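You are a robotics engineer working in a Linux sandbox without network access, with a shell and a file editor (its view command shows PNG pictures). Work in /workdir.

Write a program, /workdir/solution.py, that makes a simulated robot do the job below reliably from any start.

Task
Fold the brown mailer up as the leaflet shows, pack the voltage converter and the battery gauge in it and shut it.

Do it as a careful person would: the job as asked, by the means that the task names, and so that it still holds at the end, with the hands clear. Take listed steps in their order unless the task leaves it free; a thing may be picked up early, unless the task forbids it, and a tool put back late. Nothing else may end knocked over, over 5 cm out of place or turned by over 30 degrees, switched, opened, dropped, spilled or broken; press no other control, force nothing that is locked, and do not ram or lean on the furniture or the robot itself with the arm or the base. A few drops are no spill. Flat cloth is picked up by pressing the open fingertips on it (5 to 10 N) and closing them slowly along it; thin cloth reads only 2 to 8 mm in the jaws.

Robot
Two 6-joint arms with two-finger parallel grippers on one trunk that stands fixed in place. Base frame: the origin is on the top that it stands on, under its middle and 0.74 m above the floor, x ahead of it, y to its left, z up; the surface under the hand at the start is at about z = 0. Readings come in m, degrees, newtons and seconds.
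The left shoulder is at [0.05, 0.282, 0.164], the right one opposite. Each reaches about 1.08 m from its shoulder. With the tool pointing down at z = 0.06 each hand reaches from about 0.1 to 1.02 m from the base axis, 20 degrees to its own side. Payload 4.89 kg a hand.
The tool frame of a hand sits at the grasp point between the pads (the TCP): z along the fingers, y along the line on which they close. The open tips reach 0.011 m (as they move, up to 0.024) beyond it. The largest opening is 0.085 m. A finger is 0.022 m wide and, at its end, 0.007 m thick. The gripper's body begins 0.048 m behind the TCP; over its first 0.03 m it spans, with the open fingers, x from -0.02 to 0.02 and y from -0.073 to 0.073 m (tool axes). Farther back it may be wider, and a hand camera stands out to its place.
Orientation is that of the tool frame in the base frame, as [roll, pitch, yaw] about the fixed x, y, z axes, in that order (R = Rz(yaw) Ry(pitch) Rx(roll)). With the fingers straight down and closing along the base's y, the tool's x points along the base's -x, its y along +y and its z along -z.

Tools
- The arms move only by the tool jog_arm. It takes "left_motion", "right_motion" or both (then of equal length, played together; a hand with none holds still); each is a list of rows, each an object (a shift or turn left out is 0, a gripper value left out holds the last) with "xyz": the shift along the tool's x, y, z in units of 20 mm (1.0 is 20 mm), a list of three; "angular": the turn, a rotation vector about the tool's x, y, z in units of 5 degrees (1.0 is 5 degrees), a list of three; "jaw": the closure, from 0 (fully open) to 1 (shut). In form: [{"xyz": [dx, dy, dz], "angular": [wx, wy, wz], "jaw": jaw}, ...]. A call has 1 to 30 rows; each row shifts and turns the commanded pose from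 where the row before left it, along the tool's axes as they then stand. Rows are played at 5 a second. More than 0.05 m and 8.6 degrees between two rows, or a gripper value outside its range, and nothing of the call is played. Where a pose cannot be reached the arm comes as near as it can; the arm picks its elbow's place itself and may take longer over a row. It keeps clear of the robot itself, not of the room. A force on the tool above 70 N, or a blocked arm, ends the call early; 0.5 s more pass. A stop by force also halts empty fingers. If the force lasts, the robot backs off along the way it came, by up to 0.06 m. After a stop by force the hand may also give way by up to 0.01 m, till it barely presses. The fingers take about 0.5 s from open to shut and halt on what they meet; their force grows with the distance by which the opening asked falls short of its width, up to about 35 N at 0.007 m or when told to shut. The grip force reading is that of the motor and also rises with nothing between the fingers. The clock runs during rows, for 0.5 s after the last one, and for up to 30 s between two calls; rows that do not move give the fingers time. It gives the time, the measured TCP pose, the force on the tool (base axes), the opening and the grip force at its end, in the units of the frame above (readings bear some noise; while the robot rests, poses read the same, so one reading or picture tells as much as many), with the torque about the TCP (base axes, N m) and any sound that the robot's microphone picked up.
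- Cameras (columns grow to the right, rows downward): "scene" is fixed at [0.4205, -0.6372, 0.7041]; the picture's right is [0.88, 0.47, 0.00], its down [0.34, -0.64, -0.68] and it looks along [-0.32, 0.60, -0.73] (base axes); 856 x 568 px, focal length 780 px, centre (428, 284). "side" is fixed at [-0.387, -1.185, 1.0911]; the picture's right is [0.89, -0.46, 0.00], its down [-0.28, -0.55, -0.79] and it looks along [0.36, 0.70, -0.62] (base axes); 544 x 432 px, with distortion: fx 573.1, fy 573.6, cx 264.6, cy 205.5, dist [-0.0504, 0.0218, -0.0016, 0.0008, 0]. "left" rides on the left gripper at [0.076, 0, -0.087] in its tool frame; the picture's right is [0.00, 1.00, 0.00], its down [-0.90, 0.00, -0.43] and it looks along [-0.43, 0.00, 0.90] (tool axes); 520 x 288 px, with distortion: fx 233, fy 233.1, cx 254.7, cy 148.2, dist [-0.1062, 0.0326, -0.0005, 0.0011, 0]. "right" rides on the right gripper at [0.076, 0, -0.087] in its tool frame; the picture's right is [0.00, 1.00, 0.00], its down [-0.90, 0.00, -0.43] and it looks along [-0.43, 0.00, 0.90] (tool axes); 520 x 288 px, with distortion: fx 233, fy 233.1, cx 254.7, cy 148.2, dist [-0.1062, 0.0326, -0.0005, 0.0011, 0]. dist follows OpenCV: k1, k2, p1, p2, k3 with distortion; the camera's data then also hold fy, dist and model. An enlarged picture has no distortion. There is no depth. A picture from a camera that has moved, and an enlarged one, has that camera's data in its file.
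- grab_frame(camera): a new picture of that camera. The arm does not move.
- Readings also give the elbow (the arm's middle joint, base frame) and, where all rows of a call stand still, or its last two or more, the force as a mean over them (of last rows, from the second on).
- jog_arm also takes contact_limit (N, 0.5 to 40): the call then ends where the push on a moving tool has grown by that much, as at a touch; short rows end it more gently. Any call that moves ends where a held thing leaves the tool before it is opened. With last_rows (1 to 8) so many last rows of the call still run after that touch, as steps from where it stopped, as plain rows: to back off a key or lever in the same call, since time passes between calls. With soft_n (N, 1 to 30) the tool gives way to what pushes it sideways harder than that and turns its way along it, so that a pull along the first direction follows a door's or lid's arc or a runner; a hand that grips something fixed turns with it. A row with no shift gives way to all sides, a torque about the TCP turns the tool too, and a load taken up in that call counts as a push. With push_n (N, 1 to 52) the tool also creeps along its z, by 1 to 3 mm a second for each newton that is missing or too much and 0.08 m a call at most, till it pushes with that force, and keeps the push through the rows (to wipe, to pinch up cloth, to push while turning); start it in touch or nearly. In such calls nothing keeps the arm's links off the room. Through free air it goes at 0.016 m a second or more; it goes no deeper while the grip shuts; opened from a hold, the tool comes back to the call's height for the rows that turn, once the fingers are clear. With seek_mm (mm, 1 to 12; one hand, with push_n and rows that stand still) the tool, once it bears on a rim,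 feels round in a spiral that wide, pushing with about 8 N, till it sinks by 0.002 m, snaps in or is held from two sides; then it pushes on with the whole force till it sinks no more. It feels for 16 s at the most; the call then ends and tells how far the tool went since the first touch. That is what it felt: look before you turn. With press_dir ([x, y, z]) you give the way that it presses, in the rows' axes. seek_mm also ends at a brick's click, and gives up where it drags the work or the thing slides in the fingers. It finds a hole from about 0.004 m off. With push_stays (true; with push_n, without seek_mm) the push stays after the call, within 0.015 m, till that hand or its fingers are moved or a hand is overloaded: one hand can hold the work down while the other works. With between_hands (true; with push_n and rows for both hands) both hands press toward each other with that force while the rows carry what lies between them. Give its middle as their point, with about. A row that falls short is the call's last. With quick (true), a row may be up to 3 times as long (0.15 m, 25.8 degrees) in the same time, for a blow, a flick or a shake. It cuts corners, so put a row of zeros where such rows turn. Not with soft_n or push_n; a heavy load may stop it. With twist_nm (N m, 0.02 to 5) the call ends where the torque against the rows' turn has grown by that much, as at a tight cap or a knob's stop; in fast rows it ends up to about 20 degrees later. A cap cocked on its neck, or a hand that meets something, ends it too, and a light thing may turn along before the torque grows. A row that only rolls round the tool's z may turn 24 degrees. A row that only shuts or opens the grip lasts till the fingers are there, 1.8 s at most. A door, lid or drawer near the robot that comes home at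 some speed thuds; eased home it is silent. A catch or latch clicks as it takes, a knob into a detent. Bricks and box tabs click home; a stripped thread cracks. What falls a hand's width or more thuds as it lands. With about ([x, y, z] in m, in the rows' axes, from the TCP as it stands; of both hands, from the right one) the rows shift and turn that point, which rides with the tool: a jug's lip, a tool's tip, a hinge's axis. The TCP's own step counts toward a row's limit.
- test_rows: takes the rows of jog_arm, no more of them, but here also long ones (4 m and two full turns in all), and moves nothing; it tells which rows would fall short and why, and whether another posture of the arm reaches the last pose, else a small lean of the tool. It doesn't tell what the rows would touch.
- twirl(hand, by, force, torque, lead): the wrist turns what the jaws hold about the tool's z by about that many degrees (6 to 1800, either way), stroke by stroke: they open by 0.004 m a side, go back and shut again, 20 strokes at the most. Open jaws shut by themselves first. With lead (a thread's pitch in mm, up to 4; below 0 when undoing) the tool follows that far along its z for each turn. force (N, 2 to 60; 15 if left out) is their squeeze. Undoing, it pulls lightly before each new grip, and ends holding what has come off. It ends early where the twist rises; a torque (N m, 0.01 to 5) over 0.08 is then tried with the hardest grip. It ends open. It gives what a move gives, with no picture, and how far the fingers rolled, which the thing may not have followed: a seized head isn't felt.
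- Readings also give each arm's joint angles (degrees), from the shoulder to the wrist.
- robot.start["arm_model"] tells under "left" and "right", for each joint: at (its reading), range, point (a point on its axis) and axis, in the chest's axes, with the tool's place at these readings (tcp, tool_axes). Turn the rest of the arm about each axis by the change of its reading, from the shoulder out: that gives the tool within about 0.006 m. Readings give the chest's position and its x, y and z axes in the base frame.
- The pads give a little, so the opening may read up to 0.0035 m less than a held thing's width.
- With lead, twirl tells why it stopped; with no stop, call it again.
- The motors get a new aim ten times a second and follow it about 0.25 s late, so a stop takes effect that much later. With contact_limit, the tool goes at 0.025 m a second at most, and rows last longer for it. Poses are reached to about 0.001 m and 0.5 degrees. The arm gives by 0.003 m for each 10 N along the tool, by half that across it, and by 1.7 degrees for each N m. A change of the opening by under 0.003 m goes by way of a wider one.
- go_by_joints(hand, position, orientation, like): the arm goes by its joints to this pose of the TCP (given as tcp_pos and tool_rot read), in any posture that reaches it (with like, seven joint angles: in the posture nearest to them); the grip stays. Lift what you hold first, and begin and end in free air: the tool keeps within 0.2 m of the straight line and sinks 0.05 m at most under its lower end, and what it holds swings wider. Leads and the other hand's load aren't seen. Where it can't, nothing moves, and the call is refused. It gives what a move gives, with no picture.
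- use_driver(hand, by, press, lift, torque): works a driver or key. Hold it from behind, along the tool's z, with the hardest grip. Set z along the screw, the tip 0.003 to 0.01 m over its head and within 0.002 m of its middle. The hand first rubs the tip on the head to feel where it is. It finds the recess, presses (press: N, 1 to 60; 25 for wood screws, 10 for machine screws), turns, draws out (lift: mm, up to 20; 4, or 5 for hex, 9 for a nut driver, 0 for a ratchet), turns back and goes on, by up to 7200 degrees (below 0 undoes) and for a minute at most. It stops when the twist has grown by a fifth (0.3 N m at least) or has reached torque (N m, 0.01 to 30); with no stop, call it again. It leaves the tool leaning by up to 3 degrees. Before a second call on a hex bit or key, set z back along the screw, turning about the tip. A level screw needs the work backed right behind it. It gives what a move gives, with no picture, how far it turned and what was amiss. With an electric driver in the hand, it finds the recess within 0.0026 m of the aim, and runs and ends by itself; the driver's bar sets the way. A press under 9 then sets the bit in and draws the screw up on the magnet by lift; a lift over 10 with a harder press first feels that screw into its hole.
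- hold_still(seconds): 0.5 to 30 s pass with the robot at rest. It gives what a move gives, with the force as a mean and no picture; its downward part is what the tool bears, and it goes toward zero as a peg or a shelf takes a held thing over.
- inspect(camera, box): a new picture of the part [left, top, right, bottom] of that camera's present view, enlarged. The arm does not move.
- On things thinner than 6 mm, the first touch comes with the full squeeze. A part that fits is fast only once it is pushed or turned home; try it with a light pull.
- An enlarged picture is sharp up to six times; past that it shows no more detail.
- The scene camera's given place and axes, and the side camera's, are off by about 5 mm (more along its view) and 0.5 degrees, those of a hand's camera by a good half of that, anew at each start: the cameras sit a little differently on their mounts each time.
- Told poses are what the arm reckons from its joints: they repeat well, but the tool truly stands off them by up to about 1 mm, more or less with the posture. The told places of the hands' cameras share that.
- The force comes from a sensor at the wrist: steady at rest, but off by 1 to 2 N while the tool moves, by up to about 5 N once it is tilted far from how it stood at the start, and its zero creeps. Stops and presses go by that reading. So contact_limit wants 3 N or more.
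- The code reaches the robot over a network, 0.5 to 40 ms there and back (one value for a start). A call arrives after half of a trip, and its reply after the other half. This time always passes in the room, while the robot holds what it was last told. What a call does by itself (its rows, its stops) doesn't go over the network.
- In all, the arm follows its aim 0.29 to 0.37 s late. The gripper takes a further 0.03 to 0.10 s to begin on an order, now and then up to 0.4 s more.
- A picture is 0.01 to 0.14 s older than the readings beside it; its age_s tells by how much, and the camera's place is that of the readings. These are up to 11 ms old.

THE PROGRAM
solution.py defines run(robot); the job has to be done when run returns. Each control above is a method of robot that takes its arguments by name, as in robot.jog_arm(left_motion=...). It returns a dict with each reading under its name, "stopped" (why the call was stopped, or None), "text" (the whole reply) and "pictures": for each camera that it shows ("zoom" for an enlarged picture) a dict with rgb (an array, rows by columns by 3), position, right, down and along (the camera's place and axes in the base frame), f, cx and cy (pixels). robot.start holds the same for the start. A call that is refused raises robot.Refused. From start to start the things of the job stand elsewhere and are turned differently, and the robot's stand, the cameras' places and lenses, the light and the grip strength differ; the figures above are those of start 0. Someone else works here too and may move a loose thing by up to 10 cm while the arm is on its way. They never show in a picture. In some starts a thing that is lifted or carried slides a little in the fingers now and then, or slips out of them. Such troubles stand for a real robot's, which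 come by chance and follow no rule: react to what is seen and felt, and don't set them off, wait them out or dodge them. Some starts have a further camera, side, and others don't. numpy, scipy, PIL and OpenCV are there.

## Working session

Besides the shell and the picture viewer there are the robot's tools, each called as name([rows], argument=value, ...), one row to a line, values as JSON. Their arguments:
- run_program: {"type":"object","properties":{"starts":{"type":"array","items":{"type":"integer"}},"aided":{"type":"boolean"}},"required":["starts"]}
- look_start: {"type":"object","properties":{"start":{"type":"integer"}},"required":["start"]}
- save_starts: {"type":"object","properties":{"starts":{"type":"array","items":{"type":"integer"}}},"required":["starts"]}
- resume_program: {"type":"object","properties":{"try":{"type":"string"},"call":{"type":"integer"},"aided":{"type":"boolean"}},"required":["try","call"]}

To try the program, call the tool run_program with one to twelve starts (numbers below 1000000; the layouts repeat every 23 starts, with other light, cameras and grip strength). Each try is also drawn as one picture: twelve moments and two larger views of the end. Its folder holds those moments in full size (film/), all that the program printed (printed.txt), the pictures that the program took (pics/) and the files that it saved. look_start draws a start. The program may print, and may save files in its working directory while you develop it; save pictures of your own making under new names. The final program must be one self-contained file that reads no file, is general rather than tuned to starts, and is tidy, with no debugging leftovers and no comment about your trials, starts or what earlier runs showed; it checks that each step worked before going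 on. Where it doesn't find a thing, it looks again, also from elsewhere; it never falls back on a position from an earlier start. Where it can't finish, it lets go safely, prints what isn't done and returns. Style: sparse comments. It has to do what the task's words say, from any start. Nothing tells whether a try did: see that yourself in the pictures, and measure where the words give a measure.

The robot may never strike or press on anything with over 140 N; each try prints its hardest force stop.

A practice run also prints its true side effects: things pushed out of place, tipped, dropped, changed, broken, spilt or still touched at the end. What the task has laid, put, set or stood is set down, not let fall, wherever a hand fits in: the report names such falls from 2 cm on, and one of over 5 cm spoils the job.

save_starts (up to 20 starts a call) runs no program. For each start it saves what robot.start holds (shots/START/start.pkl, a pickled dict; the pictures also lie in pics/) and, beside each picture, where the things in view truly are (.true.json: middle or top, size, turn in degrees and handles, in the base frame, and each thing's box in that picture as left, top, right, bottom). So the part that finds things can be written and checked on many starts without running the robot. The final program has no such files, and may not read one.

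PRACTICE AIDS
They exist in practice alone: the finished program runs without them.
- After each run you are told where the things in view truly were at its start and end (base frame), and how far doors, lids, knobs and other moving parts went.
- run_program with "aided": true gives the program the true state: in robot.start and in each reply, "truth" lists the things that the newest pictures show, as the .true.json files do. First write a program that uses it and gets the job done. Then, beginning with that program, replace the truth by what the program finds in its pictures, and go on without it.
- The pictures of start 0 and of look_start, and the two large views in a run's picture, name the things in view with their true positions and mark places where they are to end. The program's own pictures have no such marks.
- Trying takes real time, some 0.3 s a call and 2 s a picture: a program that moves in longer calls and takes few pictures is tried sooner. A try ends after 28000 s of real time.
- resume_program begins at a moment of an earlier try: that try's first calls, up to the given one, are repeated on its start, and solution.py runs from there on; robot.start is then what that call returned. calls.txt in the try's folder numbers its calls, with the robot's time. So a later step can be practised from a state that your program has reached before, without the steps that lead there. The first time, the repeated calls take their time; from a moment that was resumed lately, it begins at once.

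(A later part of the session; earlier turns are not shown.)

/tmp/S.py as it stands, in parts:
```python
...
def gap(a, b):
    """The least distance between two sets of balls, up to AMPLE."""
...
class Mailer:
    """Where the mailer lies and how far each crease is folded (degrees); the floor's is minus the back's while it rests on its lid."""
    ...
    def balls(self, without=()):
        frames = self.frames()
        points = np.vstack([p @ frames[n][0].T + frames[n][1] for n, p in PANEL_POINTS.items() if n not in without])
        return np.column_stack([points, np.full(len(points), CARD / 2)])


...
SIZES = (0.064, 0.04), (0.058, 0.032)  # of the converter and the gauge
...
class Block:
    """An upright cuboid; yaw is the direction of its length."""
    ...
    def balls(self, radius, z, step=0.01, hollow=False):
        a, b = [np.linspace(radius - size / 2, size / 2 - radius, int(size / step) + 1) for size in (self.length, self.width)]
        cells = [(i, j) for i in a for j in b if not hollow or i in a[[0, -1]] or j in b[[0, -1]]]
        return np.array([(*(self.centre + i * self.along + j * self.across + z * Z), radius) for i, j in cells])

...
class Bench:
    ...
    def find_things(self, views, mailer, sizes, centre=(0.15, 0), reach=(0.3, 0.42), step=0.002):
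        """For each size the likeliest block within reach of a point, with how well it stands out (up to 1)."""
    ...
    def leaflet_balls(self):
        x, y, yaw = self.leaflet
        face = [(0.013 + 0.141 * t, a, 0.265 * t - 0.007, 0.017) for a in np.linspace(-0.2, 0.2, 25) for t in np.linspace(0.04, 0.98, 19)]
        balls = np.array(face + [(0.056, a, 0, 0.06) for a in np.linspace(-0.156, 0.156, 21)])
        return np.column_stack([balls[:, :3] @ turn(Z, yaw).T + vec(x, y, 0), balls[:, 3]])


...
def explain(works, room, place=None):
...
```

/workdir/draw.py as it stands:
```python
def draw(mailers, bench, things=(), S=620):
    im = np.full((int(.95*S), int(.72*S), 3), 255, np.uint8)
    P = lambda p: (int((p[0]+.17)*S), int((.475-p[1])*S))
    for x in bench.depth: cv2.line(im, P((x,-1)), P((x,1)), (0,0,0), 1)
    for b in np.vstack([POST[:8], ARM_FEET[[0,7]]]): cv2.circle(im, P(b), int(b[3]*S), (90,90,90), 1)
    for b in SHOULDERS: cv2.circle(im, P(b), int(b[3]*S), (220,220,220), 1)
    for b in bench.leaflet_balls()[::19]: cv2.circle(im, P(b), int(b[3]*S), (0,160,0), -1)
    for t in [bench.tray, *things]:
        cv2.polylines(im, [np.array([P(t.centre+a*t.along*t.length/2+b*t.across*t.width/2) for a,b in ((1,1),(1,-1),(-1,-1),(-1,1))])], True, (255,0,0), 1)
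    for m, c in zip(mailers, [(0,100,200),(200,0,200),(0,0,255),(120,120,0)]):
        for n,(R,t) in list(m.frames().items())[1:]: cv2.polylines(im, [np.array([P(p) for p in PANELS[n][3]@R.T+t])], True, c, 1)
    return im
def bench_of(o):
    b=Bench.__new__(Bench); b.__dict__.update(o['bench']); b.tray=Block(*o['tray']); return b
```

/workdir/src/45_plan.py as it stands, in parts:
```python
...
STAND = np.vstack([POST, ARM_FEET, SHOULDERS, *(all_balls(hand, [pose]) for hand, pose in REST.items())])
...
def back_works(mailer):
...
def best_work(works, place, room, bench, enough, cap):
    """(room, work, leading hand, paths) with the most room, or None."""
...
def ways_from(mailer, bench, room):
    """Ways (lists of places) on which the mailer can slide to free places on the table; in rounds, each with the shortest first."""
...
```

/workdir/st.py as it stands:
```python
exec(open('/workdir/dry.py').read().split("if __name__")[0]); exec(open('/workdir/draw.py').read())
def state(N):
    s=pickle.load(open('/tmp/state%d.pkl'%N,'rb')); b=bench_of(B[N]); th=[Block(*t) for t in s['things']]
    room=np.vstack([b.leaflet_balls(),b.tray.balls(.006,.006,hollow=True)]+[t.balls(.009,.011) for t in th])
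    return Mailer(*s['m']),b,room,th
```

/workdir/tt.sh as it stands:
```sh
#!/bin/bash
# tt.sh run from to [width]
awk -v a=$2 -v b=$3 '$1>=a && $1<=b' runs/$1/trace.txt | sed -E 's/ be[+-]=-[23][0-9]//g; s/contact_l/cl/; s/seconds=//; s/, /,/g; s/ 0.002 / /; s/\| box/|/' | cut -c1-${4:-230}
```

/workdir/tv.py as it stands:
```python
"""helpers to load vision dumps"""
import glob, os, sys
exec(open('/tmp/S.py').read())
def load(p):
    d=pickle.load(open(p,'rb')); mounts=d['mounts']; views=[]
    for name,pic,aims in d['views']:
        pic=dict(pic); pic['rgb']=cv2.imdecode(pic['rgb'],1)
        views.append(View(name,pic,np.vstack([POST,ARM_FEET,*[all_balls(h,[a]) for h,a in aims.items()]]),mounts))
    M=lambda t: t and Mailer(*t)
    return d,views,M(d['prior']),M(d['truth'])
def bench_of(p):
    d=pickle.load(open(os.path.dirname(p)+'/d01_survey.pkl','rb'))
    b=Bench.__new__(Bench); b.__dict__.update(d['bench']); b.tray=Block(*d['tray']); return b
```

```bash
cd /workdir; for s in 46 41 40 42; do echo "== $s"; ./lg.sh 065_start$s 0 150; done; for s in 46 62 41 38 40 42; do echo $s $(grep -o "cpu [0-9]*" runs/065_start$s/log.txt | awk '{s+=$2} END {print s}'); done
```

```text
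== 46
[23] survey err 1.0 0.6 0.0 agree 0.21 leaf [0.42 0. 2. ] [-0.05 0.626] things 2 ; [39] P l0 r8 75,0 ; [73] P l-1 r11 0,6 ; [102] slide ; [117] P l-1 r11 0,48
[126] ['the left upper arm leant on something, up to 5 N']
left [0.1393, 0.156, 0.1206] [-137.8, 0.0, 115.7] elbow [-0.0879, 0.4488, 0.561]
right [0.2454, 0.0936, 0.0279] [159.9, 19.1, -67.4] elbow [0.1801, -0.291, 0.5509]
[128] ['the left upper arm leant on something, up to 4 N']
left [0.0827, 0.128, 0.0842] [-173.0, 0.2, 116.0] elbow [-0.0521, 0.5498, 0.553]
right [0.2455, 0.0935, 0.0278] [159.9, 19.1, -67.4] elbow [0.1808, -0.291, 0.551] ; [147] slide ; [158] P r1 r9 5,24 ; [187] slide ; [206] P r-1 r14 0,3,0,0,2,0 ; [263] slide
[279] seen err 0.4 -2.4 -0.1 moved 0 1 -0 agree 0.28 | true | est ; [279] P l1 r18 0,0,0,2,0,0 ; [333] P r0 r5 1
[366] stock [[0.3, -0.34]] [-22] ; [366] slide ; [381] P l0 r6 1
[412] stock [] [-22, 28] ; [419] P l1 r18 0,0 ; [440] P r-1 r20 4,1 ; [460] slide ; [474] P l1 r20 4,2 ; [502] P l1 r7 2,0,10,0 ; [532] P l1 r15 1,10,0
[561] DONE front=89 back=91 lid=91 flap=88 o+=90 fe+=89 be+=90 w+=90 o-=90 fe-=89 be-=90 w-=90
== 41
[26] survey err 1.6 -0.8 -0.1 agree 0.23 leaf [0.41 0.02 4. ] [-0.054 0.622] things 2 ; [26] slide
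[49] seen err 1.8 -0.8 -0.0 moved 12 -33 13 agree 0.29 | true | est
prying up the front wall: the hands find no room to work ; [94] slide ; [106] P l0 r6 0,0 ; [139] P l1 r8 60,8 ; [166] slide
[196] seen err 0.2 0.1 -0.2 moved 1 -0 1 agree 0.25 | true fe+=-12 | est fe+=0 ; [196] slide
[213] seen err 1.1 0.1 0.4 moved 0 0 1 agree 0.25 | true fe+=-12 | est fe+=0 ; [213] P l-1 r20 0,48
[241] seen err 1.0 -0.9 0.0 moved -0 -0 -1 agree 0.25 | true fe+=-12 | est fe+=0 ; [241] slide
[252] seen err -0.5 -0.4 0.1 moved 1 -1 0 agree 0.25 | true fe+=-12 | est fe+=0 ; [252] P r1 r6 9,24
[280] seen err -0.9 -0.9 0.1 moved 0 2 0 agree 0.29 | true fe+=-12 | est fe+=0 ; [280] slide
[298] seen err -1.2 1.0 -0.4 moved -1 2 0 agree 0.25 | true fe+=-12 | est fe+=0 ; [298] P r-1 r12 0,1,1,0,0,0 ; [353] slide ; [369] P r1 r11 4,0,0,0,0,6 ; [447] P l0 r7 1
[480] stock [[0.006, -0.204]] [23] ; [480] P r0 r2 1
[513] stock [] [23, -28] ; [520] P r1 r17 6,0 ; [540] slide ; [554] P l-1 r12 2,2
[578] seen err -0.4 -0.2 0.7 moved -0 -1 2 agree 0.30 | true lid=10 flap=12 w-=88 | est flap=0 ; [578] P r1 r20 6,0
[603] seen err 0.4 0.5 0.7 moved 0 1 1 agree 0.30 | true flap=12 | est flap=0 ; [603] slide
[619] seen err 0.2 0.0 -0.3 moved 0 -0 -0 agree 0.36 | true flap=12 | est flap=0 ; [619] P l1 r18 4,2 ; [647] P r-1 r8 11,2,10,0 ; [675] P l1 r15 1,10,0
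[704] seen err -1.7 -0.3 -0.2 moved -6 -0 -0 agree 0.40 | true | est flap=96
[704] DONE front=89 back=91 lid=91 flap=88 o+=90 fe+=89 be+=90 w+=96 o-=90 fe-=89 be-=90 w-=89
== 40
[27] survey err -0.6 -0.3 -0.5 agree 0.26 leaf [ -0.1 0.05 182. ] [-0.35 0.35] things 2 ; [42] P l0 r19 1,0 ; [76] P r-1 r20 110,6 ; [99] slide ; [115] P l1 r19 0,56 ; [140] slide ; [156] P l1 r20 0,20 ; [182] slide ; [198] P l1 r15 4,3,1,0,0,6 ; [253] slide ; [268] P r-1 r15 4,3,0,0,0,6 ; [325] P l0 r6 0
[355] stock [[0.26, 0.3]] [-23] ; [355] slide ; [372] P l0 r6 0
[402] stock [] [-23, 28] ; [408] P r-1 r16 2,1 ; [432] slide ; [448] P l1 r20 4,1 ; [469] slide ; [484] P r-1 r20 4,2 ; [508] P l1 r7 2,0,10,0
[545] seen err -0.4 -1.4 -0.4 moved -6 14 7 agree 0.44 | true front=84 lid=82 | est ; [545] P l1 r15 0,10,0
[574] DONE front=89 back=91 lid=91 flap=89 o+=90 fe+=89 be+=90 w+=90 o-=90 fe-=89 be-=90 w-=90
== 42
[24] survey err -0.9 -0.5 0.1 agree 0.26 leaf [ -0.13 0.02 174. ] [-0.35 0.302] things 2 ; [37] P l0 r19 1,0 ; [69] P r-1 r16 24,6 ; [91] slide ; [107] P l-1 r20 2,68 ; [132] P l-1 r20 5,28 ; [157] slide ; [172] P l-1 r12 4,0,0,0,0,6 ; [226] slide ; [241] P r1 r15 0,0,0,0,0,0 ; [316] P l0 r7 2
[348] stock [[0.24, 0.28]] [-24] ; [348] P l0 r4 1
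[378] stock [] [-24, 29] ; [388] P r1 r20 2,0 ; [413] slide ; [428] P l-1 r13 2,2 ; [452] slide ; [469] P l-1 r18 4,2
[500] seen err 0.4 0.6 -0.3 moved 1 -1 0 agree 0.42 | true lid=9 | est lid=0 ; [500] P r1 r7 17,2,2,0
[528] seen err 1.0 1.6 1.7 moved -2 9 6 agree 0.44 | true | est flap=55
shutting the lid: the hands find no room to work ; [534] P l-1 r11 9,6,0
[565] DONE front=90 back=90 lid=92 flap=87 o+=90 fe+=90 be+=90 w+=89 o-=90 t-=94 i-=86 fe-=89 be-=89 w-=94
46 124
62 49
41 176
38 50
40 107
42 78
```

```bash
cd /workdir; grep slide runs/065_start62/log.txt | head -4;  ./tt.sh 065_start62 38 66 200 | grep -v o85; grep slide runs/065_start41/log.txt | head -3;  ./tt.sh 065_start41 27 36 200 | grep -v o85; ./tt.sh 065_start41 95 101 200 | grep -v o85
```

```text
[37] t=108   slide right [0.1197 0.1718] -101.24962402133744
[60] t=170   slide right [0.1572 0.1395] -115.93987609103291
[130] t=400   slide left [0.1474 0.1295] -106.6405792944772
[145] t=441   slide left [0.1186 0.1086] -86.92102603869682
38 114 j R=22  | r [235.7,35.4,63.1] o0.0 F[-0.4,0.2,0.5] | 0.14 0.082 -101.0 0 
39 114 j R=1  | r [237.0,33.8,63.8] o0.0 F[-0.5,0.1,0.3] | 0.14 0.082 -101.0 0 
41 116 j R=1  | r [237.6,33.7,35.6] o0.0 F[-0.1,-0.2,0.3] | 0.14 0.082 -101.0 0 
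42 118 j R=8 cl=4.0 STOP | r [237.2,33.5,24.1] o0.0 F[-0.4,-0.2,0.6] | 0.14 0.082 -101.0 0 
43 123 j R=20  | r [211.9,52.3,26.2] o0.0 F[2.3,1.6,6.2] | 0.157 0.16 -116.0 0 
44 125 j R=5  | r [226.0,55.1,64.5] o0.0 F[-0.1,-0.3,0.2] | 0.158 0.16 -116.0 0 
45 126 j R=3  | r [225.9,54.8,119.6] o0.0 F[-0.5,-0.0,-0.1] | 0.158 0.16 -116.0 0 
48 136 j L=21  | r [225.7,54.8,119.5] o0.0 F[-0.1,-0.3,-0.3] | 0.158 0.16 -116.0 0 
51 145 j R=26  | 0.158 0.16 -116.0 0 
54 155 j L=18  | 0.158 0.16 -116.0 0 
55 156 j L=1  | 0.158 0.16 -116.0 0 
59 169 j R=26  | 0.158 0.16 -116.0 0 
60 170 j R=1  | 0.158 0.16 -116.0 0 
61 198 j R=30  | r [-206.3,48.8,72.5] o10.7 F[0.1,-0.2,0.2] | 0.158 0.16 -116.0 0 
62 199 j R=3  | r [-228.9,31.5,62.0] o0.0 F[0.4,-0.0,0.0] | 0.158 0.16 -116.0 0 
63 200 j R=1  | r [-231.2,34.5,64.5] o0.0 F[-0.0,0.3,-0.4] | 0.158 0.16 -116.0 0 
65 201 j R=1  | r [-232.0,34.0,33.9] o0.0 F[-0.1,0.0,0.4] | 0.158 0.16 -116.0 0 
66 203 j R=8 cl=4.0 STOP | r [-232.1,34.0,23.9] o0.0 F[-0.4,-0.2,1.3] | 0.158 0.16 -116.0 0 
[26] t=61   slide right [0.1209 0.1746] -101.12966903788211
[94] t=411   slide right [0.1548 0.1407] -114.08630925746306
[166] t=628   slide left [0.145  0.1261] -108.58011481124883
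27 85 j R=22  | r [239.6,34.8,62.1] o0.0 F[-0.4,0.2,0.1] | 0.142 0.106 -101.0 0 
28 86 j R=1  | r [237.8,33.6,64.2] o0.0 F[0.1,0.0,0.4] | 0.142 0.106 -101.0 0 
30 88 j R=1  | r [238.8,33.3,34.7] o0.0 F[-0.1,-0.0,0.5] | 0.142 0.106 -101.0 0 
31 90 j R=8 cl=4.0 STOP | r [238.5,33.1,23.7] o0.0 F[0.1,-0.3,0.5] | 0.142 0.106 -101.0 0 
32 94 j R=17  | r [221.4,51.2,25.0] o0.0 F[0.4,0.2,-0.2] | 0.156 0.172 -114.0 0 
33 95 j R=5  | r [234.8,54.7,64.8] o0.0 F[-0.2,-0.3,-0.3] | 0.156 0.172 -114.0 0 
34 97 j R=3  | r [235.0,54.8,120.0] o0.0 F[0.4,-0.0,-0.6] | 0.156 0.172 -114.0 0 
95 427 j R=30  | r [-208.3,52.3,119.1] o2.7 F[-0.3,0.1,0.2] | 0.156 0.172 -114.0 0 
96 429 j R=4  | r [-231.7,34.8,64.3] o0.0 F[0.8,-0.2,0.6] | 0.156 0.172 -114.0 0 
98 430 j R=1  | r [-230.8,34.6,34.7] o0.0 F[0.4,-0.1,0.5] | 0.156 0.172 -114.0 0 
99 432 j R=8 cl=4.0 STOP | r [-231.0,34.5,23.6] o0.0 F[-0.2,-0.4,1.4] | 0.156 0.172 -114.0 0 
100 435 j R=10  | r [-210.0,59.1,24.9] o0.0 F[-0.1,-0.1,-0.2] | 0.152 0.146 -109.0 0 
101 437 j R=5  | r [-224.2,60.6,64.6] o0.0 F[-0.1,-0.0,-0.3] | 0.152 0.146 -109.0 0 
```

```bash
cd /workdir; sed -n '/^\[317\]/,/^\[440\]/p' runs/065_start38/log.txt | cut -c1-200 | head -30; grep -B2 -A3 "\[318\]" runs/065_start38/log.txt | cut -c1-200|head; ./tt.sh 065_start38 316 385 130 | grep -v o85 | cut -d'|' -f1-3; python3 - <<'E'
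import pickle,glob
for p in sorted(glob.glob('/workdir/runs/065_start38/d*.pkl')):
    print(p[-14:],end=' ')
E
```

```text
[317] t=932   seen err 0.0 -1.0 -0.2  moved -0 -0 -0 agree 0.37 | true  | est 
[317] t=932 packing
   [318] ["left hand out of reach, approached as far as the arm can: row 28 (row 28: the arm would meet the robot's body; short by 0.014 m and 0.0 degrees)"]
     left [0.0419, 0.1984, 0.1047] [-168.3, 29.4, 9.0] elbow [-0.1, 0.5361, 0.5401]
     right [0.4604, -0.4695, 0.38] [-179.9, 0.0, 179.7] elbow [-0.034, -0.3649, 0.5748]
packing: a hand cannot reach its place
[327] t=980   seen err -0.2 -0.9 -0.2  moved 0 -1 -0 agree 0.38 | true  | est 
[327] t=980 packing
[350] t=1080   seen err -0.1 -0.7 -0.3  moved -0 -1 -0 agree 0.38 | true  | est 
[350] t=1080 packing
[350] t=1080   slide right [ 0.2584 -0.0004] 300.7407959179781
[367] t=1143   seen err -0.4 -0.8 0.8  moved 1 0 1 agree 0.39 | true  | est 
[367] t=1143   plan left 0 room 7 [2] cpu 9
packing: the fingers did not close on the thing
[386] t=1195   seen err -0.3 -0.8 0.7  moved -0 -1 1 agree 0.39 | true  | est 
[386] t=1195 packing
[409] t=1249   stock [[0.28, 0.3]] []
packing: the converter or the gauge is not in sight
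[417] t=1273   seen err -0.1 -0.7 0.8  moved -0 -1 1 agree 0.39 | true  | est 
[417] t=1273 packing
[442] t=1328   stock [[0.28, 0.3]] []
packing: the converter or the gauge is not in sight
[449] t=1352   seen err -0.2 -0.7 0.9  moved -0 -1 1 agree 0.39 | true  | est 
[449] t=1352 packing
[476] t=1409   stock [[0.28, 0.3]] []
packing: the converter or the gauge is not in sight
[485] t=1434   seen err -0.1 -0.8 0.8  moved -0 -1 1 agree 0.39 | true  | est 
[485] t=1434 packing
[506] t=1486   stock [[0.28, 0.3]] []
logged:2095 < do:1940 < do:2097 < run:2103
[317] t=932   seen err 0.0 -1.0 -0.2  moved -0 -0 -0 agree 0.37 | true  | est 
[317] t=932 packing
   [318] ["left hand out of reach, approached as far as the arm can: row 28 (row 28: the arm would meet the robot's body; short by 0.014 m and 0.0 degrees)"]
     left [0.0419, 0.1984, 0.1047] [-168.3, 29.4, 9.0] elbow [-0.1, 0.5361, 0.5401]
     right [0.4604, -0.4695, 0.38] [-179.9, 0.0, 179.7] elbow [-0.034, -0.3649, 0.5748]
packing: a hand cannot reach its place
316 931 j R=18  | 0.239 0.03 -54.0 0 fe-=89 front=89 i-=98 t-=82 o-=90 fe+=89 i+=92 t+=87 o+=90 back=87 be+=89 be-=89
317 932 j R=1  | 0.239 0.03 -54.0 0 fe-=89 front=89 i-=98 t-=82 o-=90 fe+=89 i+=92 t+=87 o+=90 back=87 be+=89 be-=89
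318 952 j L=29  | l [-252.1,-60.5,104.7] o64.4 F[-0.1,2.1,0.0] | 0.239 0.03 -54.0 0 fe-=89 front=89 i-=98 t-=82 o-=90 fe+=89 i+=92
319 959 j L=30  | 0.239 0.03 -54.0 0 fe-=89 front=89 i-=98 t-=82 o-=90 fe+=89 i+=92 t+=87 o+=90 back=87 be+=89 be-=89
323 971 j L=23  | 0.239 0.03 -54.0 0 fe-=89 front=89 i-=98 t-=82 o-=90 fe+=89 i+=92 t+=87 o+=90 back=87 be+=89 be-=89
324 975 j R=18  | r [108.8,-45.3,279.2] o84.8 F[0.7,0.7,2.2] | 0.239 0.03 -54.0 0 fe-=89 front=89 i-=98 t-=82 o-=90 fe+=89 i+=92 t
326 980 j R=18  | 0.239 0.03 -54.0 0 fe-=89 front=89 i-=98 t-=82 o-=90 fe+=89 i+=92 t+=87 o+=90 back=87 be+=89 be-=89
327 980 j R=1  | 0.239 0.03 -54.0 0 fe-=89 front=89 i-=98 t-=82 o-=90 fe+=89 i+=92 t+=87 o+=90 back=87 be+=89 be-=89
328 1017 j L=30  | 0.239 0.03 -54.0 0 fe-=89 front=89 i-=98 t-=82 o-=90 fe+=89 i+=92 t+=87 o+=90 back=87 be+=89 be-=89
329 1024 j L=30  | l [-121.6,-51.6,232.4] o64.4 F[1.4,1.2,0.3] | 0.239 0.03 -54.0 0 fe-=89 front=89 i-=98 t-=82 o-=90 fe+=89 i+=92
330 1028 j L=19  | l [-267.9,-83.9,94.3] o64.4 F[2.1,-1.3,1.1] | 0.239 0.03 -54.0 0 fe-=89 front=89 i-=98 t-=82 o-=90 fe+=89 i+=92
331 1029 j L=1  | l [-268.8,-83.5,92.2] o64.4 F[1.7,-0.9,0.5] | 0.239 0.03 -54.0 0 fe-=89 front=89 i-=98 t-=82 o-=90 fe+=89 i+=92 
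333 1032 j L=8 cl=10  | l [-268.5,-83.8,55.1] o64.4 F[1.9,-0.9,1.1] | 0.239 0.03 -54.0 0 fe-=89 front=89 i-=98 t-=82 o-=90 fe+=89 
334 1035 j L=11 cl=5  | l [-269.1,-83.7,32.6] o64.4 F[1.7,-0.6,1.0] | 0.239 0.03 -54.0 0 fe-=89 front=89 i-=98 t-=82 o-=90 fe+=89 
335 1036 j L=2  | l [-269.1,-83.9,32.8] o41.1 F[1.7,-0.6,1.2] | 0.239 0.03 -54.0 0 fe-=89 front=89 i-=98 t-=82 o-=90 fe+=89 i+=92 
336 1038 j L=3  | l [-269.5,-83.6,93.2] o41.1 F[1.8,-0.4,-0.3] | 0.239 0.03 -54.0 0 fe-=89 front=89 i-=98 t-=82 o-=90 fe+=89 i+=92
337 1045 j L=30  | l [-208.6,134.0,92.3] o41.1 F[0.7,0.7,-0.8] | 0.239 0.03 -54.0 0 fe-=89 front=89 i-=98 t-=82 o-=90 fe+=89 i+=92
338 1048 j L=11  | l [-221.0,247.5,73.3] o41.1 F[0.8,1.6,-1.0] | 0.239 0.03 -54.0 0 fe-=89 front=89 i-=98 t-=82 o-=90 fe+=89 i+=92
339 1050 j L=6 cl=6  | l [-220.5,248.3,45.5] o41.1 F[0.6,1.5,-0.2] | 0.239 0.03 -54.0 0 fe-=89 front=89 i-=98 t-=82 o-=90 fe+=89 i
340 1053 j L=14 cl=4 STOP | l [-220.4,247.7,32.7] o41.1 F[0.2,1.7,0.4] | 0.239 0.03 -54.0 0 fe-=89 front=89 i-=98 t-=82 o-=90 fe+=
341 1054 j L=2  | l [-220.4,247.7,32.6] o50.0 F[0.6,1.7,0.1] | 0.239 0.03 -54.0 0 fe-=89 front=89 i-=98 t-=82 o-=90 fe+=89 i+=92 t
342 1055 j L=3  | l [-220.6,247.4,73.0] o50.0 F[1.2,1.3,-0.7] | 0.239 0.03 -54.0 0 fe-=89 front=89 i-=98 t-=82 o-=90 fe+=89 i+=92 
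343 1059 j L=16  | 0.239 0.03 -54.0 0 fe-=89 front=89 i-=98 t-=82 o-=90 fe+=89 i+=92 t+=87 o+=90 back=87 be+=89 be-=89
344 1060 j L=1  | 0.239 0.03 -54.0 0 fe-=89 front=89 i-=98 t-=82 o-=90 fe+=89 i+=92 t+=87 o+=90 back=87 be+=89 be-=89
347 1071 j L=23  | 0.239 0.03 -54.0 0 fe-=89 front=89 i-=98 t-=82 o-=90 fe+=89 i+=92 t+=87 o+=90 back=87 be+=89 be-=89
348 1075 j R=18  | r [108.0,-44.1,278.3] o84.8 F[0.8,0.4,1.6] | 0.239 0.03 -54.0 0 fe-=89 front=89 i-=98 t-=82 o-=90 fe+=89 i+=92 
350 1080 j R=18  | 0.239 0.03 -54.0 0 fe-=89 front=89 i-=98 t-=82 o-=90 fe+=89 i+=92 t+=87 o+=90 back=87 be+=89 be-=89
351 1094 j R=23  | r [34.6,-54.3,104.5] o29.9 F[-0.1,1.1,1.1] | 0.239 0.03 -54.0 0 fe-=89 front=89 i-=98 t-=82 o-=90 fe+=89 i+=92 
353 1098 j R=10 cl=12  | r [34.6,-54.2,49.6] o29.9 F[-0.0,0.5,0.7] | 0.239 0.03 -54.0 0 fe-=89 front=89 i-=98 t-=82 o-=90 fe+=89 i
354 1099 j R=2  | r [35.3,-52.2,49.7] o2.7 F[0.2,1.2,1.5] | 0.238 0.029 -55.0 0 fe-=89 front=89 i-=98 t-=81 o-=90 fe+=89 i+=92 t+=
355 1101 j R=5  | r [34.5,-52.6,49.8] o2.7 F[-0.4,0.6,1.6] | 0.258 0.0 -59.0 0 fe-=89 front=89 i-=98 t-=81 o-=90 fe+=89 i+=92 t+=8
356 1102 j R=2  | r [35.4,-51.9,49.8] o29.9 F[-0.4,0.6,1.5] | 0.258 0.0 -60.0 0 fe-=89 front=89 i-=98 t-=81 o-=90 fe+=89 i+=92 t+=
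357 1103 j R=3  | r [35.7,-53.5,105.1] o29.9 F[0.3,0.7,0.6] | 0.258 0.0 -60.0 0 fe-=89 front=89 i-=98 t-=81 o-=90 fe+=89 i+=92 t+=
362 1127 j L=30  | r [35.6,-53.3,105.0] o29.9 F[0.1,0.8,0.5] | 0.258 0.0 -60.0 0 fe-=89 front=89 i-=98 t-=81 o-=90 fe+=89 i+=92 t+
363 1134 j L=30  | r [35.6,-53.3,105.0] o29.9 F[0.5,0.1,1.1] | 0.258 0.0 -60.0 0 fe-=89 front=89 i-=98 t-=81 o-=90 fe+=89 i+=92 t+
364 1137 j R=10  | r [126.5,12.3,278.2] o84.8 F[0.7,1.1,0.6] | 0.258 0.0 -60.0 0 fe-=89 front=89 i-=98 t-=81 o-=90 fe+=89 i+=92 t+
365 1138 j R=1  | r [125.5,11.2,278.0] o84.8 F[0.6,1.0,1.2] | 0.258 0.0 -60.0 0 fe-=89 front=89 i-=98 t-=81 o-=90 fe+=89 i+=92 t+=
367 1143 j R=20  | 0.258 0.0 -60.0 0 fe-=89 front=89 i-=98 t-=81 o-=90 fe+=89 i+=92 t+=87 o+=90 back=87 be+=89 be-=89
368 1152 j R=30  | r [-260.8,207.7,168.2] o65.3 F[0.2,1.5,1.2] | 0.258 0.0 -60.0 0 fe-=89 front=89 i-=98 t-=81 o-=90 fe+=89 i+=92 
369 1154 j R=4  | r [-287.2,216.9,91.3] o64.4 F[-0.2,1.3,2.0] | 0.258 0.0 -60.0 0 fe-=89 front=89 i-=98 t-=81 o-=90 fe+=89 i+=92 t
370 1155 j R=1  | r [-286.4,217.9,89.5] o64.4 F[-0.4,1.7,0.9] | 0.258 0.0 -60.0 0 fe-=89 front=89 i-=98 t-=81 o-=90 fe+=89 i+=92 t
372 1158 j R=8 cl=10  | r [-285.7,217.0,51.9] o64.4 F[-0.5,1.3,1.6] | 0.258 0.0 -60.0 0 fe-=89 front=89 i-=98 t-=81 o-=90 fe+=89 i
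373 1161 j R=11 cl=5  | r [-286.6,217.1,29.9] o64.4 F[-0.0,0.9,2.0] | 0.258 0.0 -60.0 0 fe-=89 front=89 i-=98 t-=81 o-=90 fe+=89 i
374 1162 j R=2  | r [-286.4,217.0,29.5] o0.0 F[0.3,0.9,0.7] | 0.258 0.0 -60.0 0 fe-=89 front=89 i-=98 t-=81 o-=90 fe+=89 i+=92 t+=
375 1164 j R=2  | r [-286.4,217.0,29.5] o63.9 F[0.2,1.8,0.6] | 0.258 0.0 -60.0 0 fe-=89 front=89 i-=98 t-=81 o-=90 fe+=89 i+=92 t+
376 1165 j R=2  | r [-286.6,217.1,89.0] o63.9 F[-0.6,1.5,0.8] | 0.258 0.0 -60.0 0 fe-=89 front=89 i-=98 t-=81 o-=90 fe+=89 i+=92 t
377 1172 j R=30  | 0.258 0.0 -60.0 0 fe-=89 front=89 i-=98 t-=81 o-=90 fe+=89 i+=92 t+=87 o+=90 back=87 be+=89 be-=89
378 1173 j R=3  | 0.258 0.0 -60.0 0 fe-=89 front=89 i-=98 t-=81 o-=90 fe+=89 i+=92 t+=87 o+=90 back=87 be+=89 be-=89
379 1174 j R=1  | 0.258 0.0 -60.0 0 fe-=89 front=89 i-=98 t-=81 o-=90 fe+=89 i+=92 t+=87 o+=90 back=87 be+=89 be-=89
382 1185 j L=22  | 0.258 0.0 -60.0 0 fe-=89 front=89 i-=98 t-=81 o-=90 fe+=89 i+=92 t+=87 o+=90 back=87 be+=89 be-=89
383 1186 j L=1  | 0.258 0.0 -60.0 0 fe-=89 front=89 i-=98 t-=81 o-=90 fe+=89 i+=92 t+=87 o+=90 back=87 be+=89 be-=89
d01_survey.pkl 02_confirm.pkl d03_locate.pkl 04_confirm.pkl d05_locate.pkl 06_confirm.pkl d07_locate.pkl 08_confirm.pkl d09_locate.pkl 10_confirm.pkl d11_locate.pkl 12_confirm.pkl d13_locate.pkl 14_confirm.pkl d15_locate.pkl 16_confirm.pkl d17_locate.pkl 18_confirm.pkl d19_locate.pkl 20_confirm.pkl d21_locate.pkl d22_locate.pkl d23_locate.pkl 24_confirm.pkl d25_locate.pkl d26_locate.pkl /d27_stock.pkl d28_locate.pkl /d29_stock.pkl d30_locate.pkl /d31_stock.pkl d32_locate.pkl /d33_stock.pkl 
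```

```bash
cd /workdir; export OMP_NUM_THREADS=1; cat > /tmp/q.py <<'E'
exec(open('/workdir/st.py').read())
s=pickle.load(open('runs/065_start62/d01_survey.pkl','rb')); b=bench_of(s); print(b.leaflet)
th=[Block((.30,-.32),45,.058,.032),Block((.01,-.227),84,.064,.04)]
room=np.vstack([b.leaflet_balls(),b.tray.balls(.006,.006,hollow=True)]+[t.balls(.009,.011) for t in th])
m=Mailer(.1195,.109,-88,{'front':77,'back':20,'floor':-20}); W=list(back_works(m))
ends=[w[-1] for w in ways_from(m,b,room)]; print(len(ends)); A=np.array([(*e.centre[:2],e.yaw) for e in ends]); print(A.min(0),A.max(0))
t=time.time(); R=[]
for e in ends:
    r=best_work(W,e,room,b,-.006,.012)
    if r: R.append((r[0],e,r[2],r[1].end))
print(time.time()-t,len(R)); R.sort(key=lambda r:-r[0])
for r in R[:8]: print(round(r[0]*1000),r[1].centre[:2],r[1].yaw,r[2:], 'gap %.0f'%(1000*gap(r[1].balls(),np.vstack([room,STAND]))))
if R: explain(W,room,R[0][1])
best=R[0][1] if R else max(ends,key=lambda e:e.yaw)
cv2.imwrite('v.png',np.hstack([draw([m],b,th),draw([best],b,th),draw([max(ends,key=lambda e:e.yaw)],b,th)]))
E
cat > /tmp/q2.py <<'E'
exec(open('/workdir/tv.py').read())
for p in ('d27_stock','d29_stock'):
    d,v,prior,t=load('runs/065_start38/%s.pkl'%p); b=bench_of('runs/065_start38/x')
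    for reach in (.42,.52):
        print([(round(float(s),2),x.centre[:2],x.size) for s,x in b.find_things(v,prior,SIZES,reach=(.3,reach))])
E
python3 /tmp/q2.py & python3 /tmp/q.py; wait
```

```text
[(0.51, array([0.286, 0.3  ]), (0.058, 0.032)), (0.11, array([0.22 , 0.316]), (0.064, 0.04))]
[(0.81, array([0.272, 0.45 ]), (0.064, 0.04)), (0.51, array([0.286, 0.3  ]), (0.058, 0.032))]
[(0.5, array([0.286, 0.3  ]), (0.058, 0.032)), (0.1, array([0.22 , 0.316]), (0.064, 0.04))]
[(0.8, array([0.272, 0.45 ]), (0.064, 0.04)), (0.5, array([0.286, 0.3  ]), (0.058, 0.032))]
(np.float64(0.4020000000000007), np.float64(0.09200000000000047), np.float64(2.0))
853
[  0.0595  -0.001  -98.    ] [ 0.1795  0.169  -8.    ]
18.919697284698486 22
4 [0.1795 0.059 ] -23 ('right', 1) gap 7
1 [0.1795 0.089 ] -28 ('right', 1) gap 11
0 [0.1795 0.049 ] -23 ('right', 1) gap 7
-1 [0.1795 0.099 ] -28 ('right', 1) gap 11
-1 [0.1795 0.039 ] -28 ('right', 1) gap 13
-1 [0.1795 0.049 ] -28 ('right', 1) gap 13
-1 [0.1695 0.089 ] -38 ('right', 1) gap 10
-2 [0.1795 0.029 ] -33 ('right', 1) gap 9
  end 1 space 4 l#0 card 30 table 29 ; r#28 card 11 hand-room 6
  end 1 space 4 r#9 card 30 table 29 ; l#24 card 14 hand-post 9
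  end 1 space 4 l#0 card 30 table 29 ; r#28 card 30 table 29
  end 1 space 4 r#9 card 30 table 29 ; l#24 card 30 hand-post 23
  end -1 space 4 l#2 card 30 behind -10 ; r#28 card 14 hand-room 9
  end -1 space 4 r#9 card 30 table 29 ; l#28 card 14 hand-room 9
  end -1 space 4 l#2 card 30 behind -10 ; r#29 card 22 hand-room 17
  end -1 space 4 r#9 card 30 table 29 ; l#29 card 22 hand-room 17
```

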